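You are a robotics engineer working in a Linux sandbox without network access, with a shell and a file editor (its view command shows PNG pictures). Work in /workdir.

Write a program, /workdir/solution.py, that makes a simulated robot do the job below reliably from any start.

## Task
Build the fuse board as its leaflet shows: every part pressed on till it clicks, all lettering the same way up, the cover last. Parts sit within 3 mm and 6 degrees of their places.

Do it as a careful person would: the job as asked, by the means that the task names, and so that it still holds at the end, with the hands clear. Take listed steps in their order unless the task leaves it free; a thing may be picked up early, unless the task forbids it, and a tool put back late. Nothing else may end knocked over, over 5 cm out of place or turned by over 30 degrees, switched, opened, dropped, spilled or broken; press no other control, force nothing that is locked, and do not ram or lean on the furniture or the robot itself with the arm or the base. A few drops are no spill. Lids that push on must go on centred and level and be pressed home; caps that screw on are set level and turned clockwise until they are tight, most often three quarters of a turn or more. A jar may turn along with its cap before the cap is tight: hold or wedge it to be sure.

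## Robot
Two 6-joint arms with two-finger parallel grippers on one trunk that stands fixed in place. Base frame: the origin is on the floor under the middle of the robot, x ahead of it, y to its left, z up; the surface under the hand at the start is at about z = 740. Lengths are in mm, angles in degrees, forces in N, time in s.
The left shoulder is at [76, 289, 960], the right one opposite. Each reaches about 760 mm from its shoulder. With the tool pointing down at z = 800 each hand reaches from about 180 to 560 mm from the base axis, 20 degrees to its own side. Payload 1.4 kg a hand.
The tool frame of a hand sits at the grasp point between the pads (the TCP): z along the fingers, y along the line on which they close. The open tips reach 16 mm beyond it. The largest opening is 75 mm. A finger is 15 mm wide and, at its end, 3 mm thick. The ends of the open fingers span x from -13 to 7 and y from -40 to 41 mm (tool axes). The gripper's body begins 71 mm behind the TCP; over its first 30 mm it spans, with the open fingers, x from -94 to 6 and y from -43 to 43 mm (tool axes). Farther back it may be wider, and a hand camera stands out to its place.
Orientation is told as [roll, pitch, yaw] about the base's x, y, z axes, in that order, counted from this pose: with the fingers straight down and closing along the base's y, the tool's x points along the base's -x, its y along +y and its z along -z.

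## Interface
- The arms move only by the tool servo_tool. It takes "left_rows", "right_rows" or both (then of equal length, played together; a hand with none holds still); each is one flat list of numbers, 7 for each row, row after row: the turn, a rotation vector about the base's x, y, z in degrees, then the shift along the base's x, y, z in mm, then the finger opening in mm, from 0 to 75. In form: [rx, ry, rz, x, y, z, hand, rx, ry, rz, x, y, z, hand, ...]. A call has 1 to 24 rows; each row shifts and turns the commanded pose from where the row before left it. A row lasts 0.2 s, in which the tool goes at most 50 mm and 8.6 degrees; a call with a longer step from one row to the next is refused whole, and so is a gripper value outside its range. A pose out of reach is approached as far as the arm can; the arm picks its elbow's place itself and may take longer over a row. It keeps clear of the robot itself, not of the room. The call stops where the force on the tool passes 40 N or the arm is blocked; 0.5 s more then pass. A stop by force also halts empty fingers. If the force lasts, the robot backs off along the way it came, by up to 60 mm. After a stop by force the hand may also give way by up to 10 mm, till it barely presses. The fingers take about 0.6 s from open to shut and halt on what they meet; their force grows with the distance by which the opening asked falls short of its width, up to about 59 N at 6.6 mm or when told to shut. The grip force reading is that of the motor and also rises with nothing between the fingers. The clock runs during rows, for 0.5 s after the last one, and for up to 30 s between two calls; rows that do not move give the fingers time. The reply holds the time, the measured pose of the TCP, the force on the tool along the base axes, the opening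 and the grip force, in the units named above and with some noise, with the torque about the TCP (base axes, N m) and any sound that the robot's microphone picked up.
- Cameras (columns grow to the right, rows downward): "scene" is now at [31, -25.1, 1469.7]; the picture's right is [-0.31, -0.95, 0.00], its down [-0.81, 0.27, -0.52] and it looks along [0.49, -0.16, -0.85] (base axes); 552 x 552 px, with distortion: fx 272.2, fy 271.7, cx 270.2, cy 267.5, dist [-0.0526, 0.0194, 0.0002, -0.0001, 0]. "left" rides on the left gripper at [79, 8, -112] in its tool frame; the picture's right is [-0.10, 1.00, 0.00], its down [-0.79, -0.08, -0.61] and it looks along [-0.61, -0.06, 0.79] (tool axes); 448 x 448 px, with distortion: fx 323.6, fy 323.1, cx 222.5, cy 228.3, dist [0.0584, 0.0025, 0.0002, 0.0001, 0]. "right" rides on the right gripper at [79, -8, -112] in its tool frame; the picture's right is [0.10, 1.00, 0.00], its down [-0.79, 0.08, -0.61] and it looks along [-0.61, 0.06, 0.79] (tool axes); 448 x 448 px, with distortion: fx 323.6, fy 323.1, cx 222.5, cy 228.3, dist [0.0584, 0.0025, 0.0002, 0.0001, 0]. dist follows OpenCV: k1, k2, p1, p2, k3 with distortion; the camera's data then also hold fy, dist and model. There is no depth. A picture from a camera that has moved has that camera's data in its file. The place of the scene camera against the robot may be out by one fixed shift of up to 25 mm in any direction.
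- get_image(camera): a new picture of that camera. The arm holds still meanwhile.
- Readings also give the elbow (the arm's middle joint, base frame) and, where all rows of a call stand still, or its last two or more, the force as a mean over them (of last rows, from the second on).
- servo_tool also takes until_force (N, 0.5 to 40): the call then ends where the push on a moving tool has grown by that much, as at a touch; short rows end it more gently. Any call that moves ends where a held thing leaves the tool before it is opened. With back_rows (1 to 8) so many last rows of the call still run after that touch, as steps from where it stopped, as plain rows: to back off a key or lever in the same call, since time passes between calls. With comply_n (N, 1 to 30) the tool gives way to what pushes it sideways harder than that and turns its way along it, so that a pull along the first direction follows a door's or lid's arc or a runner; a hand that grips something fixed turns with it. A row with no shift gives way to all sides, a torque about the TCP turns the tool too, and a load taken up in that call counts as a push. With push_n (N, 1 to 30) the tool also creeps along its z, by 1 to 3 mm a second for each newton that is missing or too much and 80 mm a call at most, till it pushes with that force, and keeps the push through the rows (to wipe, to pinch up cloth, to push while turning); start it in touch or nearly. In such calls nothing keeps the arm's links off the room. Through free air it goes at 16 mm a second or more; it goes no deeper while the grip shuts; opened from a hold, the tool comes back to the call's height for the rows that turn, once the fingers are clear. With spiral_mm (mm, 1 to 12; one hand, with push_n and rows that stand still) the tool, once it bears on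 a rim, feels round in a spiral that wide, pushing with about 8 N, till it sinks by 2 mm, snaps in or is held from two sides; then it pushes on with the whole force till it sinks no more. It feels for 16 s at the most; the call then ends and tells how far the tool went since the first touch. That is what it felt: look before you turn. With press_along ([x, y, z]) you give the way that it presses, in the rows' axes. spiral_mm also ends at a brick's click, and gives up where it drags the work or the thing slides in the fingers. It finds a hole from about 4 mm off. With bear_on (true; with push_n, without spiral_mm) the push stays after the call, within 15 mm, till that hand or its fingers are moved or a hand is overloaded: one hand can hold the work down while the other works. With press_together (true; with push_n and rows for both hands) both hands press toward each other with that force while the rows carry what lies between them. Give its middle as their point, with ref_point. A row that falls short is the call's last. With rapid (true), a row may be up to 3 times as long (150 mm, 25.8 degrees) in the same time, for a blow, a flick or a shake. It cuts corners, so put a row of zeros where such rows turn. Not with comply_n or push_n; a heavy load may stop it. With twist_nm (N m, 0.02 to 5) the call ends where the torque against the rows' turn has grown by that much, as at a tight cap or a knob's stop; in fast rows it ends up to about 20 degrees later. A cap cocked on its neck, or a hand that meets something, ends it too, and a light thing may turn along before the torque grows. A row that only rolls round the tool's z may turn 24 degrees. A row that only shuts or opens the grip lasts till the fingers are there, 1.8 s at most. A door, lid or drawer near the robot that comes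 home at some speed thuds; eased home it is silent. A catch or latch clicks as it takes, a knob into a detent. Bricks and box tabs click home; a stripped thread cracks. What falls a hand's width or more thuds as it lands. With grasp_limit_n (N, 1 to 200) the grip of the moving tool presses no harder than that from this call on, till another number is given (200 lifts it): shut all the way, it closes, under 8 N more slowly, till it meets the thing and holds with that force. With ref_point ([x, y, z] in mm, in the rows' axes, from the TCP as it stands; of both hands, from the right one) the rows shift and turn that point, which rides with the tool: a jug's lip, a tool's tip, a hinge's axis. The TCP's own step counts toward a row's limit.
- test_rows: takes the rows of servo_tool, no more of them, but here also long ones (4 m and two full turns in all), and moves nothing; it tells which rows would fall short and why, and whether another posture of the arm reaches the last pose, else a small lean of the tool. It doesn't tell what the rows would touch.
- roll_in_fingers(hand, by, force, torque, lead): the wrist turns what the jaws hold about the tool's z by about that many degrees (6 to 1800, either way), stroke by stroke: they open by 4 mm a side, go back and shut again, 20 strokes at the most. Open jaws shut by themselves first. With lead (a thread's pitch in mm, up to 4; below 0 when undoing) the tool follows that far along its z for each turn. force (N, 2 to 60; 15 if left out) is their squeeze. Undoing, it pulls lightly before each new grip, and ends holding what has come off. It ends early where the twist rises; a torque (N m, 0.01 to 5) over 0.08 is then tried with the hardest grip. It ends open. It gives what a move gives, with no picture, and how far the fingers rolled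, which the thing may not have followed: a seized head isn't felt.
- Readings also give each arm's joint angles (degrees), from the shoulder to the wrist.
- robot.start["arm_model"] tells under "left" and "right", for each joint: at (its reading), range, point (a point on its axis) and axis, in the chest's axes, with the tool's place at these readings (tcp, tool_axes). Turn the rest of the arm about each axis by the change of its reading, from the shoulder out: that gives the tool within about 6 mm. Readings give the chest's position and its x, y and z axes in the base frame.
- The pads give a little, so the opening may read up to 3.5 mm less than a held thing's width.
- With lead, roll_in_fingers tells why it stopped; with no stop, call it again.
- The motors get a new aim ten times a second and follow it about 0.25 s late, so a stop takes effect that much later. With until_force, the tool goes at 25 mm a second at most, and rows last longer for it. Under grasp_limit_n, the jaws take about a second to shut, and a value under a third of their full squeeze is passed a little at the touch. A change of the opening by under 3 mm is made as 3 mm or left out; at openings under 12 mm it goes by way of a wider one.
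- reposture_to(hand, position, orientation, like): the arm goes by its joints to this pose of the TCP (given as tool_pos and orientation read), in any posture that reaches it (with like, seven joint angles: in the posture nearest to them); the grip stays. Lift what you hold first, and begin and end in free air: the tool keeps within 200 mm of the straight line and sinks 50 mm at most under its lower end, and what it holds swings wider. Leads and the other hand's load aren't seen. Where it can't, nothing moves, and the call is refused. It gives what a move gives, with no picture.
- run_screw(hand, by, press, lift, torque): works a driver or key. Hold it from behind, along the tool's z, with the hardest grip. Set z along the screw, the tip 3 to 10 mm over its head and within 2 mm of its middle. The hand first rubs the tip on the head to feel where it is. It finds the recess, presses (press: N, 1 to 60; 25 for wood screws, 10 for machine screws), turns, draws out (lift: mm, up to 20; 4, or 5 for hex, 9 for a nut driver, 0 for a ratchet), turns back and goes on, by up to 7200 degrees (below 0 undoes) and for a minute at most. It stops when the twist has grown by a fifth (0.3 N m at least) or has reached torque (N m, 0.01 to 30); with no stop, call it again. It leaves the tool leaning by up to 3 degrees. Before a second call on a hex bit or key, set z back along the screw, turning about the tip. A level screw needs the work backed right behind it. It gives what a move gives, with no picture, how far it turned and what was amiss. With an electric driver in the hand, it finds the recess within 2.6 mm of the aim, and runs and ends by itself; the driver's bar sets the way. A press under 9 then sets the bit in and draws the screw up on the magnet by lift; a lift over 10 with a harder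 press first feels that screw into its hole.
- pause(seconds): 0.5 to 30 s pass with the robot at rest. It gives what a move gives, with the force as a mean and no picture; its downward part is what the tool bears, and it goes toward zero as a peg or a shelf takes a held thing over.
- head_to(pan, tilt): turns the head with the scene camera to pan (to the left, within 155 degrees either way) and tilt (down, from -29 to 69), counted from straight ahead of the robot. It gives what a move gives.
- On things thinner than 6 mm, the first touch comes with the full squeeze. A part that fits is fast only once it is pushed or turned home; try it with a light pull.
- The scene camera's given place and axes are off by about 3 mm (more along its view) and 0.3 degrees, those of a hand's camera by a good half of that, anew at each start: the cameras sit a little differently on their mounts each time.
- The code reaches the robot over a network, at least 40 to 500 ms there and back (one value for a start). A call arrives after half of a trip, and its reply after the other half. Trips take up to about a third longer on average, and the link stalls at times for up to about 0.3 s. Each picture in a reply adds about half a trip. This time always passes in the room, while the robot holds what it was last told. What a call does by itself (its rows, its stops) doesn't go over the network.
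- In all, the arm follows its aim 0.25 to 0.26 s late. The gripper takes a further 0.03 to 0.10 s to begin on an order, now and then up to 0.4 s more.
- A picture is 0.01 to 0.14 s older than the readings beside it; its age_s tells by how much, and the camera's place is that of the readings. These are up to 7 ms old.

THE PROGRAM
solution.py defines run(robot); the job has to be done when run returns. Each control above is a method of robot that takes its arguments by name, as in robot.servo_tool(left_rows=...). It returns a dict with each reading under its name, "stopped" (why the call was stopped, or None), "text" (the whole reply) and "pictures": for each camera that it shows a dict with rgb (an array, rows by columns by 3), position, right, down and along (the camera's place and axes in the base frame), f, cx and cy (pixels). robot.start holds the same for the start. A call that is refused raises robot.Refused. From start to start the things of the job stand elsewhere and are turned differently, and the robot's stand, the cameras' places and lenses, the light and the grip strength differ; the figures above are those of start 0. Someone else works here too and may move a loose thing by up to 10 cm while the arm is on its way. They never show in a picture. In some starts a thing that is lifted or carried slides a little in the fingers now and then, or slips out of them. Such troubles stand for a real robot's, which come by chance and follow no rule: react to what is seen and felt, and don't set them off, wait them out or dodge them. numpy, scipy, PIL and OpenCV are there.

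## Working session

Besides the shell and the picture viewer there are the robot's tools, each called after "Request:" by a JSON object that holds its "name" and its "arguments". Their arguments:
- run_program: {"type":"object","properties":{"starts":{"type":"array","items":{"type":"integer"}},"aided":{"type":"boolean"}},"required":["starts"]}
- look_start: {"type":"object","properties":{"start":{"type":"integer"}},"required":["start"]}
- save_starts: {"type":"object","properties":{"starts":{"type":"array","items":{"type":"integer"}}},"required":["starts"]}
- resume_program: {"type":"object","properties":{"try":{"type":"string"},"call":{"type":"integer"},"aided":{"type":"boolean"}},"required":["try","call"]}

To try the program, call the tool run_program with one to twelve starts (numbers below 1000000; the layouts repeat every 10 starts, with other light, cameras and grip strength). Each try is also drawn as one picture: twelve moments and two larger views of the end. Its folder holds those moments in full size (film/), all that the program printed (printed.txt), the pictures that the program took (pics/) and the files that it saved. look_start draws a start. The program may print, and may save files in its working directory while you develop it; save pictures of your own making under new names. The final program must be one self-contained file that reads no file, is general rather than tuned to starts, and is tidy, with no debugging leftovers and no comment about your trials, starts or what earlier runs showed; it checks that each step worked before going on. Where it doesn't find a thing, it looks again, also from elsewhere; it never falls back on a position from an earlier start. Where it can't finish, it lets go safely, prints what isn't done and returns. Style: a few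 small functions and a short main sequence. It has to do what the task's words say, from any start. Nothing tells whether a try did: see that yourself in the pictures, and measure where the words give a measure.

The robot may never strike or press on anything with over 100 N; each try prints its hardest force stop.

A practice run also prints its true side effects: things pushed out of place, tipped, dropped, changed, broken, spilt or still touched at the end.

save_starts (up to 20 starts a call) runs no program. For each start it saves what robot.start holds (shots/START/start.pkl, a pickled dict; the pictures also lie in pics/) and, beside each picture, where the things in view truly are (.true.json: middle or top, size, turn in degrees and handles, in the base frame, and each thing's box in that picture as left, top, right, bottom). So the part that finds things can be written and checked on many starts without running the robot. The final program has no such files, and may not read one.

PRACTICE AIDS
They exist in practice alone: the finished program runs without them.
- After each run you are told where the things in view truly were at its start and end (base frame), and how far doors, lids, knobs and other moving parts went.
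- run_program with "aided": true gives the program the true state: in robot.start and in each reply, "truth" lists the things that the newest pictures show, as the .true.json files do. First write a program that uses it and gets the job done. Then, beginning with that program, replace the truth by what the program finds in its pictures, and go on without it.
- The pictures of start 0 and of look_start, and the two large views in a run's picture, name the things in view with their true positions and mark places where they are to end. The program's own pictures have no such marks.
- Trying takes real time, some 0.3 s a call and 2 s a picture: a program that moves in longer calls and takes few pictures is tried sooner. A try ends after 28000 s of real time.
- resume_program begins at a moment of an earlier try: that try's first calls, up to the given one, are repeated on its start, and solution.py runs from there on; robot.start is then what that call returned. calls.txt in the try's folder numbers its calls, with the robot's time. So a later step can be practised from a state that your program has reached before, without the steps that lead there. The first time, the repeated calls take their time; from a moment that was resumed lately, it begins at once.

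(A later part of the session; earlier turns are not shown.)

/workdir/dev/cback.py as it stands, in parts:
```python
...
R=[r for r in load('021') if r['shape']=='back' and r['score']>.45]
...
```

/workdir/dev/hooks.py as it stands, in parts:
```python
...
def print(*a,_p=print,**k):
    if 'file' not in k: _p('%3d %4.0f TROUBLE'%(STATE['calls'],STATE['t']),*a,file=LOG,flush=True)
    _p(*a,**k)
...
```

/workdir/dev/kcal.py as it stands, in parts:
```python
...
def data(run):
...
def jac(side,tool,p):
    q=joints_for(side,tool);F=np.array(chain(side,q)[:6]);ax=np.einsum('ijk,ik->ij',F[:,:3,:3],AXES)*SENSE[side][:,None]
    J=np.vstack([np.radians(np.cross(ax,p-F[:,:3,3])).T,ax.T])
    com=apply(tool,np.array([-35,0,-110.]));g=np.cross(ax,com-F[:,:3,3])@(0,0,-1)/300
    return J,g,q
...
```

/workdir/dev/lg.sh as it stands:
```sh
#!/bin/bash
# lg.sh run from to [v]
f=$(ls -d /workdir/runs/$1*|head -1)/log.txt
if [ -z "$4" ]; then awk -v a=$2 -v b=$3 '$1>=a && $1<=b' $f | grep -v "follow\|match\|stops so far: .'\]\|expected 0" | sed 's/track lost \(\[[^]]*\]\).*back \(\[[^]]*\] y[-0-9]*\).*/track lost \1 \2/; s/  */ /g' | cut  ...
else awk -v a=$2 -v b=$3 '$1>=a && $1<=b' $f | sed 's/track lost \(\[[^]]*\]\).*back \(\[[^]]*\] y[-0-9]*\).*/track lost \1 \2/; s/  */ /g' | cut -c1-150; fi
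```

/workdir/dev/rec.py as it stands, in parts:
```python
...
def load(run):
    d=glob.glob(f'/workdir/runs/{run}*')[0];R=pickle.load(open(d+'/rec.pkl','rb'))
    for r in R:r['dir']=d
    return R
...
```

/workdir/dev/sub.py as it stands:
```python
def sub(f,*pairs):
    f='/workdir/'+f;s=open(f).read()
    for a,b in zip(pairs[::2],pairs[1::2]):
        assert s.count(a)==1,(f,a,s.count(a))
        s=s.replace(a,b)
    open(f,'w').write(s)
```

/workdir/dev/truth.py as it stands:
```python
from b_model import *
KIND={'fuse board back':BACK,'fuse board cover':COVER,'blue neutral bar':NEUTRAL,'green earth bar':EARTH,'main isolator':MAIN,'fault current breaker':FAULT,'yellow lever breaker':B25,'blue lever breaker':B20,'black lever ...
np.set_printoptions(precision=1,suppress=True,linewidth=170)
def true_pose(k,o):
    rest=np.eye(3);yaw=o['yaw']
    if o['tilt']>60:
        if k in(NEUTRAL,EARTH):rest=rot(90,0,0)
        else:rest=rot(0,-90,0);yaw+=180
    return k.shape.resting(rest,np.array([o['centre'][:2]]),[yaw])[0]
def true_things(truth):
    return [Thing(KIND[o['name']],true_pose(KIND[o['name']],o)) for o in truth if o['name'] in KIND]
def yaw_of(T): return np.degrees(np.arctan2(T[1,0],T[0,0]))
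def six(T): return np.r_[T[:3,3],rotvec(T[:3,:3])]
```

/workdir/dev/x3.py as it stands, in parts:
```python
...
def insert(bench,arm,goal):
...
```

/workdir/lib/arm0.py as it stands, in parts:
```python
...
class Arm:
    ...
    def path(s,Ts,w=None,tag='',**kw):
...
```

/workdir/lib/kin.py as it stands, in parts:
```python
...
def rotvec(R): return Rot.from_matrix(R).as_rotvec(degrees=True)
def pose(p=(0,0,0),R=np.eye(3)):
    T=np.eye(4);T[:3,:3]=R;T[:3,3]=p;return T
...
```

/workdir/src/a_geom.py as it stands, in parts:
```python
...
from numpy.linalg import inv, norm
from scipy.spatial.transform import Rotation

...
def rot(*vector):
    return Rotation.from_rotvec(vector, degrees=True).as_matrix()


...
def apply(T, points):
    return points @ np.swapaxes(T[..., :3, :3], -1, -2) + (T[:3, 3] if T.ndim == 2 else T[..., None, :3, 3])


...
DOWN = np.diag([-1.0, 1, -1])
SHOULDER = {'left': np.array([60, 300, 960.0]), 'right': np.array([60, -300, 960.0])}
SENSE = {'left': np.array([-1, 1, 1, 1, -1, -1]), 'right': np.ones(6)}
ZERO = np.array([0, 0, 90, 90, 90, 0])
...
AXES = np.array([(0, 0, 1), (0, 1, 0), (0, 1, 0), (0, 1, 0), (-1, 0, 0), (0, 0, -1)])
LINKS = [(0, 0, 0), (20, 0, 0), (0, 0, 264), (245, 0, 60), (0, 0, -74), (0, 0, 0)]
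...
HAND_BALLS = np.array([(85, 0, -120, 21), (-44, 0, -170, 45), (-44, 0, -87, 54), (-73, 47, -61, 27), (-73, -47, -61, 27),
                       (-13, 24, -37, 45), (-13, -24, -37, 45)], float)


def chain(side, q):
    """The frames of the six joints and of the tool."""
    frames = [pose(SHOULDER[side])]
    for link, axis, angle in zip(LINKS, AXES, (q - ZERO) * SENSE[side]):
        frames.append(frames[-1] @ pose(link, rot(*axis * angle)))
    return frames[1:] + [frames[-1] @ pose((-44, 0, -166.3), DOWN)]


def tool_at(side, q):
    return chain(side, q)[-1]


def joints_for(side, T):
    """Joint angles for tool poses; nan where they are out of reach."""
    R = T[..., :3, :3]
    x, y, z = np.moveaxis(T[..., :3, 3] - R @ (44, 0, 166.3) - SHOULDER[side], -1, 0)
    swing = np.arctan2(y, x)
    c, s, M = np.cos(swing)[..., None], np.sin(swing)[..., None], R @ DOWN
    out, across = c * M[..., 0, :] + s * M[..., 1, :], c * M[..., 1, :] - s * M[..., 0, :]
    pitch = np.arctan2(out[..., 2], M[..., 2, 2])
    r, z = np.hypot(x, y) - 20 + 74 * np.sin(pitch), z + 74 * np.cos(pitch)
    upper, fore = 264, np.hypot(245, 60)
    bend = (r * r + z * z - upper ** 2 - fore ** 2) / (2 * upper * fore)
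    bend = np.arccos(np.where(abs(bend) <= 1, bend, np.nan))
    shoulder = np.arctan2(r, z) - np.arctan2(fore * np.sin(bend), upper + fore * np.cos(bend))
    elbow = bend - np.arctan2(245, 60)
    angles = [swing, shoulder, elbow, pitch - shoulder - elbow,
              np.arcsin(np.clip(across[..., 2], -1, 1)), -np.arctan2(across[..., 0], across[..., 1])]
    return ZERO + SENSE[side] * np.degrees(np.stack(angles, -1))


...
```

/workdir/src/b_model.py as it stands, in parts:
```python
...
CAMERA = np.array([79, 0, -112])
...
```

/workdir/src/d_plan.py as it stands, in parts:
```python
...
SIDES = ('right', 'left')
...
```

```bash
cd /workdir; dev/lg.sh 036_start23 108 122 v | cut -c1-170; echo; dev/lg.sh 036_start23 136 194 v | grep -v "match\|expected"; cat dev/kcal.py
```

```text
108 275 follow 3 1 r blue err [ 0.5 -0.9 -1. ] [-0.17 0.23 -0.07 -0.04 0.03 -0.17] F [1.8, 5.1, -2.9]
109 275 match blue neutral bar 0.73 [-2.5 -0.2 2.2 -0. 6.2 0. ] pic 109
109 275 held w 55.2 [-3.7 -0.2 2.5 -0. 6.3 0. ]
109 275 PUT [325.7 -26.3 740. ] yaw 159
111 282 follow 23 1 r blue err [-3.6 -2.2 0.6] [ 0.07 -0.74 0.82 0.14 0.22 0.6 ] F [0.3, 0.7, 3.4]
112 284 follow 5 0 r blue err [11.8 10.3 20.3] [-0.07 -2.03 -0.64 -1.77 -1.01 -0.28] F [-4.2, -1.4, 17.1]
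112 284 let_go [331.1 -32. 779.5] [-4.2, -1.4, 17.1]
115 288 follow 4 0 r - err [1. 0.7 1.2] [ 0.16 -0.31 -0.13 0.26 0.33 0.08] F [1.5, 2.7, -6.9]
117 295 follow 23 1 r - err [-0.5 -2.4 2.1] [-0.36 -0.02 -0.51 0.2 0.15 -0.36] F [5.3, -2.7, 1.2]
119 296 track lost [] [499.0, -175.0] y99
119 296 PICK blue neutral bar [347.7 -23.4] left x 0.0 lean 0
121 307 follow 27 1 l - err [ 3.1 -1.9 -3.8] [-0.32 2.13 -2.88 1.7 -0.38 -0.18] F [-0.1, 0.1, 2.1]
122 307 match blue neutral bar 0.58 [ -2.8 -11.7 1. -0.7 -1.6 -4.1] pic 122
122 307 expected 0.51
122 307 identify blue neutral bar 0.51 [347.5 -35.8 755.6] off [ -0.2 -12.4] yaw 156 up 1.00 ['blue neutra [344.0, -28.0] y158 t0 z740.0'] pic 122

136 333 track lost [] [499.0, -175.0] y99
137 338 follow 20 1 r - err [ 6.2 -2.9 -3. ] [-0.53 0.73 -0.69 -0.5 0.75 -1.39] F [0.4, -0.1, 3.1]
138 338 identify blue neutral bar 0.64 [338.5 -41.2 748.1] off [12.7 0.7] yaw -35 up -0.04 ['blue neutra [337.0, -57.0] y143 t90 z740.0'] pic 138
139 345 follow 20 1 r - err [ 9.6 -2.8 0.5] [ 0.41 0.93 -1.29 -0.84 -0.79 -0.39] F [2.9, -1.0, -1.2]
141 346 track lost [] [499.0, -175.0] y99
141 346 PICK blue neutral bar [338.5 -51.2] right x 45.0 lean 45
143 356 follow 22 1 r - err [ 2.8 -3.7 -3.6] [-1.52 1.22 -0.17 -0.45 -1.67 -1.72] F [1.2, -0.8, 4.2]
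144 356 identify fault current breaker 0.25 [335.4 -23. 782.5] off [-3.1 28.1] yaw -77 up 1.00 [] pic 144
145 360 follow 5 1 r - err [ 4.7 -4.1 -0.9] [-1.69 0.47 -0.2 -0.16 -1.86 -1.89] F [-2.5, -4.8, 5.3]
147 363 follow 6 0 r - err [ 4.5 -2.7 0.6] [-1.3 0.15 -0.24 -0.05 -1.44 -1.2 ] F [-4.4, -6.1, 8.1]
149 366 follow 3 1 r blue err [5.2 3.5 3.6] [-0.04 0.31 -0.28 -1.52 0.05 -0.17] F [1.1, -1.3, -4.6]
150 366 held w 54.0 [-5.9 0.8 7.1 -0.8 -1. 2. ]
150 366 PUT [ 333.3 -180.8 740. ] yaw 17
152 374 follow 22 1 r blue err [ 3.8 -3.4 3.7] [-0.78 -0.92 0.53 -0.16 0.24 -2.14] F [-0.3, 0.6, 2.2]
153 377 ** moved yellow lever breaker [ 369. 36. 778. -100. 0.] -> [ 373. 40. 779. -101. 5.]
153 377 !! servo_tool ['the right forearm leant on something, up to 14 N', 'stops so far: 1', 'stopped in row 7 (right hand): the arm was blocked; the
153 377 TROUBLE the right arm stopped: stopped in row 7 (right hand): the arm was blocked; the commanded pose is now the measured one
153 377 PUT [346.8 -39.7 746. ] yaw -35
154 383 ** moved yellow lever breaker [ 373. 40. 779. -101. 5.] -> [ 376. 38. 778. -101. 0.]
154 383 !! servo_tool ['the right forearm leant on something, up to 17 N', 'stops so far: 1'] None
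155 385 !! servo_tool ['stops so far: 1'] None
155 385 follow 21 1 r blue err [-5.8 -1.4 -1.2] [ 0.4 -0.52 0.43 0.99 0.23 0.83] F [-1.2, 0.3, 3.7]
156 387 !! servo_tool ['stops so far: 1'] None
156 387 follow 5 0 r blue err [10.9 13.8 16.5] [ 0.26 -1.33 -0.49 -2.66 -0.75 0.59] F [-5.4, -2.7, 11.1]
156 387 let_go [337.1 -55.9 771.8] [-5.4, -2.7, 11.1]
157 388 !! servo_tool ['stops so far: 1'] None
158 390 !! servo_tool ['stops so far: 1'] None
159 392 !! servo_tool ['stops so far: 1'] None
159 392 follow 4 0 r - err [-4.7 -0.8 -0.6] [ 0.4 -0.5 0.68 0.12 0.18 0.45] F [1.6, 4.1, -5.7]
160 397 !! servo_tool ['stops so far: 1'] None
161 398 !! servo_tool ['stops so far: 1'] None
161 398 follow 23 1 r - err [-1.6 1. 2.2] [ 0.06 -0.4 -0.09 0.46 0.2 0.16] F [-0.4, 2.6, -3.2]
162 399 !! head_to ['stops so far: 1'] None
163 399 track lost [] [499.0, -175.0] y99
163 399 PICK blue neutral bar [359.9 -48.6] right z -15.0 lean 15
164 408 !! servo_tool ['stops so far: 1'] None
165 410 !! servo_tool ['stops so far: 1'] None
165 410 follow 28 1 r - err [-5.6 1.5 -2.3] [ 0.87 0.13 0.43 -0.06 0.08 0.45] F [-0.7, -0.1, 3.7]
166 410 identify blue neutral bar 0.66 [349.5 -25.2 749.7] off [-10.4 23.4] yaw -44 up -0.10 ['blue neutra [355.0, -52.0] y134 t90 z740.0'] pic 166
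167 414 !! servo_tool ['stops so far: 1'] None
167 414 follow 5 1 r - err [-2.1 1.2 -0.7] [ 0.38 0.19 -0.12 0.19 0.05 0.25] F [-0.5, 0.1, 3.3]
169 416 !! servo_tool ['stops so far: 1'] None
169 416 follow 6 0 r - err [-2.8 -1.3 0.5] [ 0.16 -0.15 0.04 0.72 -0.18 0.37] F [-1.8, 0.1, 4.8]
170 418 !! servo_tool ['stops so far: 1'] None
171 419 !! servo_tool ['stops so far: 1'] None
171 419 follow 3 1 r blue err [3.2 1.1 5. ] [-0.25 -0.54 -0.4 0.32 0.12 -0.2 ] F [-1.0, -0.1, -3.0]
172 419 held w 27.2 [ 0.9 0.6 -0.4 0.2 1.8 -0.2]
172 419 PUT [ 340.1 -198.6 746. ] yaw -177
173 425 !! servo_tool ['stops so far: 1'] None
174 427 !! servo_tool ['stops so far: 1'] None
174 427 follow 16 1 r blue err [-1.3 0.8 0.3] [ 0.21 -0.28 0.39 -0.18 0.1 0.4 ] F [-7.5, -2.4, 1.5]
175 429 !! servo_tool ['stops so far: 1'] None
175 429 follow 5 0 r blue err [-1. 1.8 0.7] [ 0.23 -0.28 0.3 -0.16 -0.17 0.33] F [-0.2, 0.8, 3.1]
176 431 !! servo_tool ['stops so far: 1'] None
176 431 follow 2 0 r blue err [-0.1 0.7 6.3] [ 0.17 -1.04 0.07 0.81 0.15 0.27] F [-6.9, -1.0, 6.1]
176 431 let_go [ 343.9 -184.2 753.7] [-6.9, -1.0, 6.1]
177 432 !! servo_tool ['stops so far: 1'] None
178 433 !! servo_tool ['stops so far: 1'] None
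179 435 !! servo_tool ['stops so far: 1'] None
179 435 follow 4 0 r - err [-1.2 -0.9 -2.1] [-0.04 0.5 -0.12 0.17 0.12 0.12] F [0.0, 1.2, -4.7]
180 440 !! servo_tool ['stops so far: 1'] None
180 440 follow 20 1 r - err [-1. 0. 1.4] [-0.05 0.01 -0.3 0.47 0.13 -0.05] F [5.7, -2.7, 2.2]
181 441 !! head_to ['stops so far: 1'] None
182 441 track lost [] [499.0, -175.0] y99
182 441 PICK blue neutral bar [ 345.3 -183.8] right x 52.5 lean 37
183 450 !! servo_tool ['stops so far: 1'] None
184 451 !! servo_tool ['stops so far: 1'] None
184 451 follow 26 1 r - err [-2.7 3.2 -0.3] [ 0.67 0.15 -0.12 0.15 -0.05 0.52] F [-5.8, -6.1, 2.2]
185 451 identify blue neutral bar 0.44 [ 337.6 -173.3 734.2] off [-7.7 10.5] yaw -178 up 0.07 ['blue neutra [343.0, -190.0] y0 t90 z740.0'] pic 185
186 455 !! servo_tool ['stops so far: 1'] None
186 455 follow 6 1 r - err [-2.2 -0.9 -1.7] [ 0.08 0.48 -0.11 0.38 -0.17 0.19] F [4.1, 6.5, -3.4]
188 457 ** moved black lever breaker [430. -12. 778. -95. 0.] -> [434. -12. 778. -97. 0.]
188 457 !! servo_tool ['the right forearm leant on something, up to 9 N', 'stops so far: 1'] None
188 457 follow 5 0 r - err [3.2 7.8 4. ] [ 0.62 -0.77 -0.57 -0.14 -0.07 0.12] F [0.0, 3.0, 4.3]
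189 459 !! servo_tool ['the right forearm leant on something, up to 9 N', 'stops so far: 1'] None
189 459 TROUBLE the grip on the blue neutral bar failed
189 459 let_go [ 340.6 -160.4 758.3] [0.8, 3.7, 4.1]
190 460 !! servo_tool ['the right forearm leant on something, up to 8 N', 'stops so far: 1'] None
191 461 !! servo_tool ['the right forearm leant on something, up to 4 N', 'stops so far: 1'] None
192 463 !! servo_tool ['stops so far: 1'] None
192 463 follow 4 0 r - err [-0.2 0.1 -1.8] [ 0.05 0.21 0.11 -0.36 0.06 0.2 ] F [0.4, -0.5, -4.6]
193 468 !! servo_tool ['stops so far: 1'] None
194 470 !! servo_tool ['stops so far: 1'] None
194 470 follow 26 1 r - err [-0.2 -1.4 -1. ] [-0.41 -0.1 0.28 -0.45 -0.24 -0.31] F [6.1, -2.5, 3.3]
194 470 TROUBLE Not fitted: blue neutral bar, green earth bar, main isolator, fault current breaker, yellow breaker, blue breaker, black breaker, blac
194 470 TROUBLE calls 194 t 469.8 cpu 46
from rec import *
from e_arm import *
np.set_printoptions(precision=1,suppress=True,linewidth=170)
def data(run):
    out=[]
    for r in load(run):
        if r['score']<.55 or 'guess' in r and r['others'] or r['shape'] in('cover',) or 'bar' in r['shape'] or not r['truth']: continue
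        sh=shape_of(r['shape']);k=BACK if r['shape'].startswith('board') else [k for k in (BACK,*SMALL) if k.name==r['shape']][0]
        c=[o for o in r['truth'] if KIND.get(o['name']) is k and o['foot_top_z'][0]<741]
        if not c: continue
        mid=apply(r['T'],k.shape.mid);o=min(c,key=lambda o:norm(o['centre'][:2]-mid[:2]));true=np.r_[o['centre'][:2],Thing(k,k.shape.settled(r['T'])).middle[2]]
        if norm(true-mid)>45: continue
        S=k.shape.settled(r['T']);E=rotvec(S[:3,:3]@r['T'][:3,:3].T)
        if o['tilt']<5: E[2]=(o['yaw']-yaw_of(r['T'])+180)%360-180
        else: E[2]=np.nan
        out.append((r['pic'][1],r['pic'][0],r['tool'],mid,np.r_[true-mid,E]))
    return out
def jac(side,tool,p):
    q=joints_for(side,tool);F=np.array(chain(side,q)[:6]);ax=np.einsum('ijk,ik->ij',F[:,:3,:3],AXES)*SENSE[side][:,None]
    J=np.vstack([np.radians(np.cross(ax,p-F[:,:3,3])).T,ax.T])
    com=apply(tool,np.array([-35,0,-110.]));g=np.cross(ax,com-F[:,:3,3])@(0,0,-1)/300
    return J,g,q
if __name__=='__main__':
  for run in sys.argv[1:]:
    D=data(run)
    for side in SIDES:
        d=[x for x in D if x[0]==side]
        if len(d)<8: continue
        Y=np.array([x[4] for x in d]);ok=np.isfinite(Y);W=np.array([1/2,1/2,1/2,1,1,1/1.2]);Y0=np.nan_to_num(Y)
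        print(run,side,len(d),'raw rms',np.sqrt(np.nanmean(Y**2,0)),'max',np.nanmax(abs(Y),0))
        for name in ('joint','joint+grav','joint+grav+sign'):
            A=[]
            for x in d:
                J,g,q=jac(side,x[2],x[3]);cols=[J]
                if 'grav' in name: cols.append((J*g)[:,1:5]*2)
                if 'sign' in name: cols.append((J*np.tanh(g*20))[:,3:5])
                A.append(np.hstack(cols))
            A=np.array(A);Aw=(A*(W*ok)[...,None]).reshape(-1,A.shape[2]);p=np.linalg.solve(Aw.T@Aw+np.eye(A.shape[2])/4,Aw.T@(Y0*W).ravel())
            print('   %-16s res'%name,np.sqrt(np.nanmean((Y-A@p)**2,0)),'p',p)
```

```bash
cd /workdir/dev; export PYTHONPATH=/workdir/src:/workdir/dev; head -8 show.py; python3 kcal.py 036_start21 036_start23 036_start25 036_start27 036_start28 036_start29
```

```text
import sys;sys.path[:0]=['/workdir/src','/workdir/dev']
import glob,pickle,time,json
from c_vision import *
from truth import *
def picture(v,k=1.5,gamma=.75):
    L,g,w=np.moveaxis(v.tints,-1,0)
    b=L-.5*g-.8*w-.0*g; b=L-.5*g-1.1*w; r=b+2*w; gr=g+(r+b)/2
    im=(255*((np.exp(np.dstack([b,gr,r]))-10).clip(0,255)/255)**gamma).astype(np.uint8)Traceback (most recent call last):
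  File "/workdir/dev/kcal.py", line 1, in <module>
    from rec import *
  File "/workdir/dev/rec.py", line 1, in <module>
    from show import *
  File "/workdir/dev/show.py", line 3, in <module>
    from c_vision import *
  File "/workdir/src/c_vision.py", line 1, in <module>
    from b_model import *
  File "/workdir/src/b_model.py", line 1, in <module>
    from a_geom import *
  File "/workdir/src/a_geom.py", line 10, in <module>
    import cv2
ModuleNotFoundError: No module named 'cv2'
```

```bash
cd /workdir/dev; echo $PYTHONPATH; python3 kcal.py 036_start21 036_start23 036_start25 036_start27 036_start28 036_start29
```

```text
036_start21 right 25 raw rms [2.3 2.1 1.  0.8 0.6 1.1] max [5.  4.6 2.2 2.4 1.2 1.5]
   joint            res [1.9 1.9 0.6 0.8 0.5 0.3] p [ 0.1  0.  -0.2  0.4  0.3 -1. ]
   joint+grav       res [1.6 1.7 0.6 0.8 0.4 0.3] p [ 0.1 -0.4  0.1  0.1  0.3 -1.   0.1 -0.   1.   1.4]
   joint+grav+sign  res [1.6 1.5 0.7 0.8 0.4 0.3] p [ 0.1 -0.3  0.   0.1  0.2 -0.9  0.   0.   2.  -1.2 -0.3  0.5]
036_start21 left 8 raw rms [2.  1.7 5.3 0.9 0.6 0.4] max [4.2 3.4 7.6 1.1 1.1 0.8]
   joint            res [2.  1.8 1.  0.3 0.6 0.3] p [-0.4 -0.5 -0.2  0.7 -0.8 -0.3]
   joint+grav       res [0.8 1.4 0.7 0.4 0.3 0.3] p [-0.4 -1.6 -0.6  0.  -0.8 -0.2  0.2  0.8  0.3  1.9]
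   joint+grav+sign  res [0.8 1.4 0.7 0.5 0.3 0.3] p [-0.4 -1.6 -0.4  0.  -0.8 -0.2  0.2  0.7  0.   0.8  0.2  0.3]
036_start23 right 12 raw rms [ 5.5 14.   3.8  2.2  4.   1.4] max [ 9.9 24.2  6.4  3.9  5.1  1.6]
   joint            res [3.6 6.7 1.9 0.9 1.  0.5] p [-1.   2.3 -3.8  5.2 -0.2  0.9]
   joint+grav       res [3.4 5.8 2.  0.8 1.1 0.4] p [-0.9  4.6 -5.3  5.2 -0.1  0.8 -0.8  0.8  1.9 -2.6]
   joint+grav+sign  res [3.4 5.7 2.1 0.8 1.1 0.3] p [-1.   4.6 -4.6  5.3 -0.1  0.7 -0.7  0.2 -1.3 -0.9  0.7 -0.4]
036_start25 right 35 raw rms [2.6 6.5 2.1 1.4 1.3 1.1] max [ 5.8 11.4  4.8  2.3  2.3  1.5]
   joint            res [2.4 4.1 1.4 0.9 0.6 0.3] p [-0.5  0.8 -1.6  2.1 -0.2  0.5]
   joint+grav       res [2.2 3.7 1.  0.7 0.5 0.3] p [-0.5  1.6 -3.5  2.1 -0.3  0.5 -0.3  1.3 -0.1  3.5]
   joint+grav+sign  res [2.1 3.6 1.  0.6 0.6 0.3] p [-0.6  1.1 -2.8  2.1 -0.3  0.5 -0.2  0.8 -1.5  0.3  0.6  0.7]
036_start25 left 21 raw rms [3.5 2.3 3.3 1.  0.9 0.6] max [6.5 4.7 5.  1.7 1.6 1. ]
   joint            res [2.6 1.8 1.7 0.5 0.6 0.4] p [-0.4 -0.2 -0.2 -0.1 -0.8 -0.5]
   joint+grav       res [1.4 1.3 1.  0.4 0.6 0.4] p [-0.3 -1.2  0.4 -0.3 -0.9 -0.6  0.2 -0.2  2.   3.4]
   joint+grav+sign  res [1.3 1.3 1.  0.4 0.7 0.4] p [-0.3 -1.2  0.7 -0.3 -0.9 -0.5  0.2 -0.3  0.9  2.1  0.3  0.3]
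036_start27 right 27 raw rms [ 5.4 11.6  4.3  3.2  1.6  3.4] max [ 8.6 20.3 11.5  5.7  4.6  3.9]
   joint            res [3.4 5.  2.4 1.  0.5 0.5] p [ 0.4  1.  -1.8  3.1  1.9 -3. ]
   joint+grav       res [3.2 4.9 2.3 0.9 0.4 0.5] p [ 0.3  1.5  0.1  3.3  1.9 -3.  -0.  -1.5  2.3 -1.5]
   joint+grav+sign  res [3.  4.9 2.3 1.  0.5 0.5] p [ 0.3  1.5 -0.3  3.4  1.9 -3.  -0.  -1.2  3.5  1.1 -0.4 -0.6]
036_start27 left 14 raw rms [10.5 17.1 14.7  2.8  6.5  0.2] max [14.5 28.1 26.   5.   7.4  0.4]
   joint            res [4.1 5.7 1.3 0.6 1.3 0.6] p [-1.5  3.2 -4.9  7.4 -1.1 -0.5]
   joint+grav       res [3.6 4.1 1.2 0.8 1.1 0.6] p [-1.4  2.  -0.8  7.6 -1.  -0.5  0.6 -2.9  3.1 -5.5]
   joint+grav+sign  res [3.6 4.1 1.2 0.8 1.1 0.6] p [-1.4  1.8 -0.5  7.3 -1.  -0.5  0.7 -3.1  2.1 -6.1  0.8  0.2]
036_start28 right 30 raw rms [3.7 5.1 3.2 1.1 1.  3.3] max [ 7.5 12.2  6.8  2.7  2.8  3.7]
   joint            res [2.2 3.  1.8 1.  0.4 0.4] p [-0.2 -1.3  1.8 -0.6 -0.1  3.3]
   joint+grav       res [2.2 2.6 1.4 0.9 0.4 0.3] p [-0.2 -0.4  1.  -0.3 -0.1  3.2 -0.2  0.2  1.7  0.2]
   joint+grav+sign  res [2.1 2.4 1.3 0.8 0.4 0.3] p [-0.2 -0.6  0.8 -0.4 -0.2  3.1 -0.2  0.4  2.5 -4.8 -0.2  1. ]
036_start28 left 17 raw rms [ 3.6 10.1  3.5  1.4  2.3  0.4] max [ 7.3 16.   9.1  2.3  2.9  0.9]
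   joint            res [2.2 3.8 1.8 0.6 0.4 0.5] p [-1.1  1.6 -2.   2.9 -0.2 -0.8]
   joint+grav       res [2.  3.1 1.6 0.7 0.4 0.5] p [-1.   2.4 -2.4  2.9  0.  -0.8 -0.3  0.2  1.  -3.3]
   joint+grav+sign  res [1.9 3.1 1.6 0.7 0.4 0.5] p [-1.   2.4 -2.3  3.  -0.  -0.8 -0.3  0.1  0.6 -4.3  0.1  0.3]
036_start29 right 26 raw rms [4.3 6.5 4.4 1.5 1.7 0.3] max [ 8.3 10.1  7.7  2.4  2.3  0.6]
   joint            res [3.1 3.6 1.9 0.9 0.4 0.6] p [-0.3  0.  -0.9  2.3 -0.4  0.2]
   joint+grav       res [2.6 3.7 1.8 0.8 0.4 0.5] p [-0.3  0.9 -0.6  2.5 -0.5 -0.  -0.2 -0.5  2.5  0.3]
   joint+grav+sign  res [2.2 3.2 1.7 0.7 0.5 0.5] p [-0.3  1.1 -0.9  2.6 -0.7 -0.  -0.3 -0.3  3.  -6.7 -0.3  1.7]
036_start29 left 11 raw rms [1.7 1.7 2.4 0.5 0.8 0.7] max [3.6 4.  4.6 1.  1.5 1.2]
   joint            res [1.4 1.2 1.4 0.4 0.6 0.5] p [-0.1 -0.3  0.1  0.2  0.  -1. ]
   joint+grav       res [1.3 1.  1.2 0.3 0.5 0.4] p [-0.1 -0.8 -0.  -0.   0.  -1.   0.1  0.2  0.7  0.8]
   joint+grav+sign  res [1.3 0.9 1.2 0.3 0.5 0.4] p [-0.1 -0.8 -0.1 -0.   0.  -1.   0.1  0.2  0.7 -0.8 -0.   0.4]
```

```bash
cd /workdir/dev; cat > kcal2.py <<'EOF'
from kcal import *
def skew(v): return np.array([[0,-v[2],v[1]],[v[2],0,-v[0]],[-v[1],v[0],0]])
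def cols(name,side,x):
    tool,p=x[2],x[3];J,g,q=jac(side,tool,p);R=tool[:3,:3];c=[]
    if 'J' in name: c.append(J*2)
    if 'G' in name: c.append((J*g)[:,1:5]*4)
    if 't' in name: c.append(np.vstack([R,0*R])*8)
    if 'b' in name: c.append(np.vstack([np.eye(3),0*R])*8)
    if 'r' in name: c.append(np.vstack([-np.radians(skew(p-tool[:3,3]))@R,R])*3)
    if 'B' in name: c.append(np.vstack([-np.radians(skew(p-SHOULDER[side])),np.eye(3)])*1)
    if 'W' in name: c.append(jac(side,tool,p)[0]*2-np.vstack([jac(side,tool,tool[:3,3])[0][:3],np.zeros((3,6))])*2)
    if 's' in name: c.append(np.r_[(p-apply(tool,CAMERA))*.01,0,0,0][:,None])
    return np.hstack(c)
tot={}
for run in sys.argv[1:]:
    D=data(run)
    for side in SIDES:
        d=[x for x in D if x[0]==side]
        if len(d)<11: continue
        Y=np.array([x[4] for x in d]);ok=np.isfinite(Y);W=np.array([1/2,1/2,1/2,1,1,1/1.2]);Y0=np.nan_to_num(Y)
        tot.setdefault('raw',[]).append(Y)
        for name in ('J','tr','trb','Jt','Jb','Jtb','JB','JBb','JG','JGt','W','Wb','Wt','Wtb','Js','JtrbB'):
            A=np.array([cols(name,side,x) for x in d])
            Aw=(A*(W*ok)[...,None]).reshape(-1,A.shape[2]);p=np.linalg.solve(Aw.T@Aw+np.eye(A.shape[2]),Aw.T@(Y0*W).ravel())
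            tot.setdefault(name,[]).append(Y-A@p)
for k,v in tot.items(): print('%-8s'%k,np.sqrt(np.nanmean(np.vstack(v)**2,0)).round(2).tolist())
EOF
python3 kcal2.py 036_start21 036_start23 036_start25 036_start27 036_start28 036_start29
```

```text
raw      [4.55, 8.41, 4.88, 1.77, 2.28, 1.75]
J        [2.73, 3.89, 1.69, 0.82, 0.64, 0.47]
tr       [3.26, 7.16, 3.2, 1.62, 1.75, 0.58]
trb      [2.09, 4.43, 2.57, 1.57, 1.76, 0.52]
Jt       [2.39, 3.21, 1.5, 0.79, 0.64, 0.39]
Jb       [1.71, 1.88, 1.45, 0.7, 0.61, 0.37]
Jtb      [1.06, 0.97, 1.29, 0.68, 0.59, 0.35]
JB       [2.02, 2.33, 1.41, 0.64, 0.78, 0.44]
JBb      [1.61, 1.8, 1.03, 0.56, 0.52, 0.38]
JG       [2.42, 3.47, 1.49, 0.77, 0.6, 0.42]
JGt      [2.21, 3.16, 1.39, 0.73, 0.58, 0.39]
W        [3.33, 5.24, 3.25, 1.24, 0.83, 0.76]
Wb       [3.19, 4.15, 2.22, 0.65, 0.8, 0.36]
Wt       [2.43, 4.66, 2.32, 1.09, 0.71, 0.69]
Wtb      [1.64, 3.26, 2.02, 0.63, 0.77, 0.35]
Js       [2.62, 3.63, 1.65, 0.81, 0.61, 0.46]
JtrbB    [0.94, 0.88, 0.75, 0.55, 0.49, 0.34]
```

```bash
cd /workdir/dev; cat > kcal3.py <<'EOF'
from kcal import *
from scipy.optimize import least_squares
def tool(side,q,e): return pose(e[6:9])@tool_at(side,q+e[:6])@pose(e[9:12])
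for run in sys.argv[1:]:
    D=data(run)
    for side in SIDES:
        d=[x for x in D if x[0]==side]
        if len(d)<11: continue
        qs=[joints_for(side,x[2]) for x in d]
        def res(e):
            out=[]
            for q,x in zip(qs,d):
                C=tool(side,q,e)@inv(x[2]);out.append(np.nan_to_num(x[4]-np.r_[apply(C,x[3])-x[3],rotvec(C[:3,:3])])*[1/1.2,1/1.2,1/1.2,1.5,1.5,1.5])
            return np.r_[np.ravel(out),e/np.repeat([3,3,15,15],3)]
        e=least_squares(res,np.zeros(12)).x
        err=np.array([(tool(side,q,e)-x[2])[:3,3] for q,x in zip(qs,d)])
        print(run[-2:],side[0],e,'tcp err mean',err.mean(0),'max',abs(err).max(0))
EOF
python3 kcal3.py 036_start21 036_start23 036_start25 036_start27 036_start28 036_start29; python3 - <<'EOF'
import pickle,numpy as np
np.set_printoptions(precision=1,suppress=True,linewidth=170)
for s in (1,3,7,13,17):
    d=pickle.load(open(f'/workdir/shots/{s}/start.pkl','rb'))
    print(s,d['chest position'],[ (k,np.array(d['arm_model'][k]['joints'][0]['point']) if 'joints' in d['arm_model'][k] else list(d['arm_model'][k])[:9]) for k in ('left','right')], d['right_tool_pos'],d['right_joint angles'])
EOF
```

```text
21 r [ 0.1  0.1 -0.3  0.2  0.3 -0.8 -0.6  1.4 -2.4  0.8 -1.5 -3.1] tcp err mean [-1.   0.5  0.7] max [3.3 3.5 1.9]
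23 r [ 0.1 -0.4  1.1  3.9  0.   1.5 19.8 -2.4  0.8 -1.6  0.8  0.5] tcp err mean [ 1.9 -7.2 -1. ] max [ 5.  17.8  4.6]
25 r [-0.3 -0.3  0.4  1.7 -0.5  0.8  8.6 -1.  -3.3 -0.9 -0.4 -3.8] tcp err mean [ 2.1 -3.9  0.5] max [6.  8.7 3.2]
25 l [-0.4  0.2 -0.3 -0.5 -0.9 -1.  -2.6  0.  -2.  -1.9 -1.9 -4.6] tcp err mean [1.3 0.7 2.4] max [4.4 5.2 3.8]
27 r [ 0.8 -0.   0.6  2.3  1.6 -2.7 12.6 -0.7 -1.4  3.  -0.6 -4. ] tcp err mean [ 0.1 -4.9 -1.2] max [ 8.2 13.8  6.5]
27 l [  0.3  -1.    1.    7.   -0.8   0.6  30.3   3.4 -10.3   1.5  -0.9  -3.9] tcp err mean [ 0.2 13.1 -8. ] max [12.5 22.3 18.6]
28 r [-0.  -0.9  1.2  0.  -0.2  3.2  4.3 -1.8 -3.1  2.9  0.9 -4.6] tcp err mean [-0.8 -1.9  2.3] max [ 5.9 11.   5.3]
28 l [-0.4 -1.3  1.5  2.8 -0.4 -0.4 16.8 -1.3 -8.6  1.1 -2.6 -2.9] tcp err mean [ 2.5  7.3 -1.8] max [ 5.8 12.5  5. ]
29 r [-0.3 -0.9  1.4  1.4 -0.7 -0.2 10.4 -0.9 -2.6  2.4  0.5 -6.2] tcp err mean [-0.9 -2.1  3.7] max [5.8 9.8 6.2]
29 l [-0.  -0.6  0.4  0.2 -0.  -0.8  1.6 -0.8 -4.1  0.6  0.6 -3.9] tcp err mean [0.2 1.2 2. ] max [2.  2.3 2.3]
1 [0.0, -0.1, 960.0] [('left', ['at', 'range', 'point', 'axis', 'slides', 'tcp', 'tool_axes']), ('right', ['at', 'range', 'point', 'axis', 'slides', 'tcp', 'tool_axes'])] [299.4, -260.3, 1001.1] [8.1, 2.7, 0.0, 96.9, 79.8, 90.1, 7.4]
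3 [0.0, -0.2, 960.0] [('left', ['at', 'range', 'point', 'axis', 'slides', 'tcp', 'tool_axes']), ('right', ['at', 'range', 'point', 'axis', 'slides', 'tcp', 'tool_axes'])] [297.1, -263.4, 1021.6] [7.3, 2.2, 0.0, 92.6, 84.2, 89.7, 7.0]
7 [-0.1, -0.0, 960.0] [('left', ['at', 'range', 'point', 'axis', 'slides', 'tcp', 'tool_axes']), ('right', ['at', 'range', 'point', 'axis', 'slides', 'tcp', 'tool_axes'])] [316.4, -237.3, 1017.7] [11.3, 7.3, 0.0, 88.1, 83.7, 89.0, 10.9]
13 [0.2, 0.1, 960.1] [('left', ['at', 'range', 'point', 'axis', 'slides', 'tcp', 'tool_axes']), ('right', ['at', 'range', 'point', 'axis', 'slides', 'tcp', 'tool_axes'])] [328.3, -221.0, 955.0] [13.9, 10.3, 0.0, 98.9, 69.9, 89.5, 13.6]
17 [0.1, -0.2, 959.9] [('left', ['at', 'range', 'point', 'axis', 'slides', 'tcp', 'tool_axes']), ('right', ['at', 'range', 'point', 'axis', 'slides', 'tcp', 'tool_axes'])] [321.8, -228.8, 954.7] [12.6, 8.6, 0.0, 101.0, 69.5, 89.0, 12.2]
```

```bash
cd /workdir/dev; ls /workdir/runs/036_start27 /workdir/runs/036_start27/pics | head -24; cat /workdir/runs/036_start27/pics/000_left.json
```

```text
/workdir/runs/036_start27:
calls.txt
film
film.png
fol.pkl
log.txt
pics
printed.txt
rec.pkl
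snaps
solution.py

/workdir/runs/036_start27/pics:
000_left.json
000_left.png
000_right.json
000_right.png
000_scene.json
000_scene.png
007_scene.json
007_scene.png
011_right.json
011_right.png
017_right.json
{"position": [208.8, 428.3, 1088.4], "right": [0.0853, 0.9963, 0.0013], "down": [0.8075, -0.0699, 0.5857], "along": [0.5837, -0.0491, -0.8106], "f": 323.6, "cx": 222.5, "cy": 228.3, "fy": 323.1, "dist": [0.0584, 0.0025, 0.0002, 0.0001, 0], "model": "radial", "age_s": 0.043}
```

```bash
cd /workdir/dev; cat > kcal4.py <<'EOF'
from kcal import *
from scipy.optimize import least_squares
def start_q(run,side):
    d=glob.glob(f'/workdir/runs/{run}*')[0];p=json.load(open(f'{d}/pics/000_{side}.json'))
    C=np.column_stack([p['right'],p['down'],p['along']]);k=1 if side=='left' else -1
    M=np.column_stack([(-.1*k,1,0),(-.79,-.08*k,-.61),(-.61,-.06*k,.79)]);u,_,v=np.linalg.svd(C@inv(M));R=u@v
    return joints_for(side,pose(p['position']-R@(79,8*k,-112),R))
def tool(side,q,e,q0):
    return pose((tool_at(side,q0)-tool_at(side,q0+e[:6]))[:3,3]+e[6:9])@tool_at(side,q+e[:6])@pose(e[9:12])
if __name__=='__main__':
 for label,prior,W in (('all',[1,1,1,4,2,2,3,3,3,2,2,4],[1,1,1,1.5,1.5,1.5]),('ztilt',[1,1,1,4,2,2,3,3,3,2,2,4],[0,0,1,1.5,1.5,0]),('ztilt6',[1,1,1,4,2,2,.01,.01,.01,.01,.01,.01],[0,0,.5,1.5,1.5,0])):
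  tot=[]
  for run in sys.argv[1:]:
    D=data(run)
    for side in SIDES:
        d=[x for x in D if x[0]==side]
        if len(d)<11: continue
        qs=[joints_for(side,x[2]) for x in d];q0=start_q(run,side)
        def raw(e):
            out=[]
            for q,x in zip(qs,d):
                C=tool(side,q,e,q0)@inv(x[2]);out.append(x[4]-np.r_[apply(C,x[3])-x[3],rotvec(C[:3,:3])])
            return np.array(out)
        e=least_squares(lambda e:np.r_[(np.nan_to_num(raw(e))*W).ravel(),e/prior],np.zeros(12)).x
        if label=='all':print(run[-2:],side[0],e,np.sqrt(np.nanmean(raw(e)**2,0)))
        tot.append(raw(e))
  print(label,np.sqrt(np.nanmean(np.vstack(tot)**2,0)),np.nanmax(abs(np.vstack(tot)),0))
EOF
python3 kcal4.py 036_start21 036_start23 036_start25 036_start27 036_start28 036_start29
```

```text
21 r [ 0.1  0.1 -0.2  0.2  0.3 -0.8 -0.5  0.4 -1.6  0.8 -1.5 -2.9] [1.  1.  0.6 0.8 0.5 0.4]
23 r [ 0.1 -0.4  0.8  4.3  0.   1.5 -1.2 -3.3  0.7 -1.2  0.7 -0.7] [0.8 0.7 1.  0.4 1.1 0.2]
25 r [-0.3 -0.2  0.3  1.8 -0.5  0.8  0.1 -1.6 -1.9 -0.9 -0.4 -3.7] [0.9 1.2 1.  0.7 0.8 0.3]
25 l [-0.4  0.2 -0.3 -0.4 -0.9 -0.9  0.2 -0.9 -1.6 -1.9 -1.8 -4.4] [1.  0.8 1.  0.5 0.6 0.2]
27 r [ 0.8  0.   0.6  2.3  1.5 -2.7  2.  -8.7 -2.   3.  -0.6 -3.8] [1.  1.  1.8 0.7 0.5 0.4]
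27 l [ 0.6 -0.3 -0.2  7.4 -0.8  0.8  2.8 -9.4  1.6  1.6 -1.  -1.5] [1.2 0.9 0.8 0.2 0.6 0.3]
28 r [-0.  -0.8  1.1  0.1 -0.2  3.2 -1.1 -0.1 -3.4  2.9  0.9 -4.6] [0.8 0.7 1.2 0.8 0.5 0.3]
28 l [-0.4 -0.9  0.4  3.5 -0.4 -0.5 -0.8 -5.8 -2.9  0.8 -2.1 -0.5] [1.3 1.1 1.6 0.5 0.6 0.4]
29 r [-0.3 -0.8  1.4  1.3 -0.8 -0.2 -0.5 -4.6 -2.6  2.3  0.4 -5.9] [0.8 0.9 1.7 0.7 0.4 0.3]
29 l [-0.  -0.3  0.2  0.3 -0.  -0.8 -0.4 -0.4 -1.9  0.5  0.7 -3.4] [1.  0.7 1.2 0.4 0.7 0.4]
all [1.  0.9 1.3 0.7 0.6 0.3] [3.4 3.3 4.2 2.8 3.7 0.9]
ztilt [3.  5.5 1.1 0.7 0.5 0.8] [ 9.4 13.4  3.6  2.7  3.2  1.6]
ztilt6 [3.8 5.9 1.6 0.7 0.5 0.8] [15.1 16.6  6.3  2.7  3.1  1.6]
```

```bash
cd /workdir/dev; cat > kcal5.py <<'EOF'
from kcal4 import *
DD={run:data(run) for run in sys.argv[1:]}
for ref in (350,300,950),(350,250,950),(300,300,850),(400,300,850):
 for label,prior,W in (('all',[1,1,1,4,2,2,3,3,3,2,2,4],[1,1,1,1.5,1.5,1.5]),('all6',[1,1,1,4,2,2,.01,.01,.01,.01,.01,.01],[.5,.5,.5,1.5,1.5,1.5]),('ztilt',[.5,.7,1,4,2,2,.01,.01,3,2,2,4],[0,0,1,1.5,1.5,0]),('ztilt6',[.5,.7,1,4,2,2,.01,.01,.01,.01,.01,.01],[0,0,.5,1.5,1.5,0])):
  tot=[]
  for run,D in DD.items():
    for side in SIDES:
        d=[x for x in D if x[0]==side]
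        if len(d)<11: continue
        qs=[joints_for(side,x[2]) for x in d];q0=joints_for(side,pose(np.array(ref)*(1,1 if side=='left' else -1,1),DOWN))
        def raw(e):
            out=[]
            for q,x in zip(qs,d):
                C=tool(side,q,e,q0)@inv(x[2]);out.append(x[4]-np.r_[apply(C,x[3])-x[3],rotvec(C[:3,:3])])
            return np.array(out)
        e=least_squares(lambda e:np.r_[(np.nan_to_num(raw(e))*W).ravel(),e/prior],np.zeros(12),max_nfev=4).x
        tot.append(raw(e))
  print(ref,label,np.sqrt(np.nanmean(np.vstack(tot)**2,0)),np.nanmax(abs(np.vstack(tot)),0))
EOF
python3 kcal5.py 036_start21 036_start23 036_start25 036_start27 036_start28 036_start29
```

```text
(350, 300, 950) all [1.1 1.  1.3 0.7 0.7 0.3] [3.6 3.3 4.2 2.8 3.8 0.9]
(350, 300, 950) all6 [2.4 2.2 2.1 0.7 0.6 0.3] [7.  6.6 6.9 2.8 3.5 0.8]
(350, 300, 950) ztilt [2.8 2.9 1.1 0.7 0.5 0.8] [8.1 8.9 3.7 2.7 3.2 1.6]
(350, 300, 950) ztilt6 [4.3 2.8 1.6 0.7 0.5 0.7] [14.7  7.9  7.1  2.7  3.1  1.6]
(350, 250, 950) all [1.2 1.  1.3 0.7 0.7 0.4] [4.7 3.3 4.1 2.8 3.7 1. ]
(350, 250, 950) all6 [2.5 2.7 2.2 0.7 0.6 0.3] [7.9 8.5 7.1 2.8 3.4 0.8]
(350, 250, 950) ztilt [2.7 3.8 1.1 0.7 0.5 0.8] [8.2 9.7 3.7 2.7 3.2 1.6]
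(350, 250, 950) ztilt6 [4.2 3.5 1.6 0.7 0.5 0.7] [15.1  9.3  7.3  2.7  3.1  1.6]
(300, 300, 850) all [1.1 1.  1.3 0.7 0.7 0.3] [4.1 3.3 4.2 2.8 3.8 0.9]
(300, 300, 850) all6 [2.4 2.4 1.8 0.7 0.7 0.3] [9.8 7.6 6.2 2.8 3.6 0.8]
(300, 300, 850) ztilt [3.3 3.  1.1 0.7 0.5 0.8] [10.6  9.5  3.8  2.7  3.2  1.6]
(300, 300, 850) ztilt6 [3.8 3.  1.5 0.7 0.5 0.8] [12.6  8.8  6.2  2.7  3.1  1.6]
(400, 300, 850) all [1.1 1.  1.3 0.7 0.6 0.3] [3.4 3.3 4.1 2.8 3.8 0.9]
(400, 300, 850) all6 [2.5 2.3 2.2 0.7 0.6 0.3] [10.9  6.8  8.2  2.8  3.6  0.8]
(400, 300, 850) ztilt [3.  2.9 1.1 0.7 0.6 0.8] [9.1 8.7 3.7 2.7 3.2 1.6]
(400, 300, 850) ztilt6 [3.8 3.  1.9 0.7 0.5 0.8] [13.9  8.6  8.9  2.7  3.   1.6]
```

```bash
cd /workdir/dev; cat > kcal6.py <<'EOF'
from kcal import *
from scipy.optimize import least_squares
DD={run:data(run) for run in sys.argv[1:]}
def tool(side,q,e): return pose(e[6:9])@tool_at(side,q+e[:6])@pose((0,0,e[9]))
for prior,tie,W,keep in (([.5,.7,1,4,2,2,30,30,30,.01],(2,2,3),[.6,1.2,1.2],15),([.3,.5,.5,4,2,2,30,30,30,.01],(2,2,4),[.5,1.2,1.2],15),([.3,.5,.5,4,2,2,30,30,30,3],(2,2,4),[.5,1.2,1.2],15),([.3,.5,.5,4,2,2,30,30,30,.01],(2,2,4),[.5,1.2,1.2],40),([.01,.01,.01,4,2,.01,30,30,30,.01],(2,2,4),[.4,1.2,1.2],40)):
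  tot=[]
  for run,D in DD.items():
    for side in SIDES:
        d=[x for x in D if x[0]==side];e=np.zeros(10)
        qs=[joints_for(side,x[2]) for x in d];q0=joints_for(side,pose(SHOULDER[side]+(290,0,0),DOWN))
        def raw(e,k):
            C=tool(side,qs[k],e)@inv(d[k][2]);return d[k][4]-np.r_[apply(C,d[k][3])-d[k][3],rotvec(C[:3,:3])]
        for n in range(len(d)):
            if n: tot.append(raw(e,n))
            e=least_squares(lambda e:np.r_[np.ravel([raw(e,k)[2:5]*W for k in range(max(0,n+1-keep),n+1)]),e/prior,(tool(side,q0,e*(np.arange(10)<9))-tool_at(side,q0))[:3,3]/tie],e,max_nfev=3,loss='soft_l1',f_scale=2).x
  print(prior,np.sqrt(np.nanmean(np.vstack(tot)**2,0)),np.nanmax(abs(np.vstack(tot)),0))
EOF
time python3 kcal6.py 036_start21 036_start23 036_start25 036_start27 036_start28 036_start29
```

```text
[0.5, 0.7, 1, 4, 2, 2, 30, 30, 30, 0.01] [3.4 3.8 2.1 0.8 0.8 1. ] [10.6 12.4  9.2  3.5  4.5  3.6]
[0.3, 0.5, 0.5, 4, 2, 2, 30, 30, 30, 0.01] [3.4 3.5 1.9 0.8 0.8 1. ] [11.2 12.4 10.4  3.5  4.6  3.7]
[0.3, 0.5, 0.5, 4, 2, 2, 30, 30, 30, 3] [3.3 3.4 1.9 0.8 0.8 1. ] [12.9 12.5 10.4  3.4  4.6  3.7]
[0.3, 0.5, 0.5, 4, 2, 2, 30, 30, 30, 0.01] [3.4 3.5 1.9 0.8 0.8 1.1] [10.5 12.4 10.4  3.5  4.6  3.7]
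[0.01, 0.01, 0.01, 4, 2, 0.01, 30, 30, 30, 0.01] [3.8 3.4 1.9 0.8 0.8 1.8] [16.4 10.7 10.3  2.7  5.5  4.1]
real	1m3.751s
user	1m2.142s
sys	0m0.087s
```

```bash
cd /workdir; cp -r src src_036; cat dev/sub.py; python3 - <<'EOF'
import sys;sys.path.insert(0,'dev')
from sub import sub
sub('src/a_geom.py','from scipy.spatial.transform import Rotation','from scipy.optimize import least_squares\nfrom scipy.spatial.transform import Rotation',
'''(-13, 24, -37, 45), (-13, -24, -37, 45)], float)
''','''(-13, 24, -37, 45), (-13, -24, -37, 45)], float)
WRIST = np.array([-44, 0, -166.3])

# How far each arm's joints (6 angles) and shoulder (a shift) truly stand from their readings; learnt on the job.
NO_ERROR = np.zeros(9)
ERRORS = {'left': NO_ERROR, 'right': NO_ERROR}
''',
'''def chain(side, q):
    """The frames of the six joints and of the tool."""
    frames = [pose(SHOULDER[side])]
    for link, axis, angle in zip(LINKS, AXES, (q - ZERO) * SENSE[side]):
        frames.append(frames[-1] @ pose(link, rot(*axis * angle)))
    return frames[1:] + [frames[-1] @ pose((-44, 0, -166.3), DOWN)]


def tool_at(side, q):
    return chain(side, q)[-1]


def joints_for(side, T):
    """Joint angles for tool poses; nan where they are out of reach."""
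    R = T[..., :3, :3]
    x, y, z = np.moveaxis(T[..., :3, 3] - R @ (44, 0, 166.3) - SHOULDER[side], -1, 0)
''','''def chain(side, q, error=None):
    """The frames of the six joints and of the tool."""
    error = ERRORS[side] if error is None else error
    turns = Rotation.from_rotvec(AXES * ((q + error[:6] - ZERO) * SENSE[side])[:, None], degrees=True).as_matrix()
    frames = [pose(SHOULDER[side] + error[6:])]
    for link, turn in zip(LINKS, turns):
        frames.append(frames[-1] @ pose(link, turn))
    return frames[1:] + [frames[-1] @ pose(-DOWN @ WRIST, DOWN)]


def tool_at(side, q, error=None):
    return chain(side, q, error)[-1]


def joints_for(side, T, error=None):
    """Joint angles for tool poses; nan where they are out of reach."""
    R, error = T[..., :3, :3], ERRORS[side] if error is None else error
    x, y, z = np.moveaxis(T[..., :3, 3] + R @ WRIST - SHOULDER[side] - error[6:], -1, 0)
''',
"return ZERO + SENSE[side] * np.degrees(np.stack(angles, -1))","return ZERO + SENSE[side] * np.degrees(np.stack(angles, -1)) - error[:6]")
EOF
git diff --no-index --stat src_036 src; cd src; python3 -c "
from a_geom import *
import importlib.util,sys
s=importlib.util.spec_from_file_location('o','../src_036/a_geom.py');o=importlib.util.module_from_spec(s);s.loader.exec_module(o)
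q=np.array([20,30,95,50,70,-40.])
for side in SHOULDER: print(abs(o.tool_at(side,q)-tool_at(side,q)).max(), joints_for(side,tool_at(side,q)))
print(-DOWN@WRIST)
"
```

```text
def sub(f,*pairs):
    f='/workdir/'+f;s=open(f).read()
    for a,b in zip(pairs[::2],pairs[1::2]):
        assert s.count(a)==1,(f,a,s.count(a))
        s=s.replace(a,b)
    open(f,'w').write(s)
0.0 [ 20.  30.  95.  50.  70. -40.]
0.0 [ 20.  30.  95.  50.  70. -40.]
[ -44.     0.  -166.3]bash: git: command not found
```

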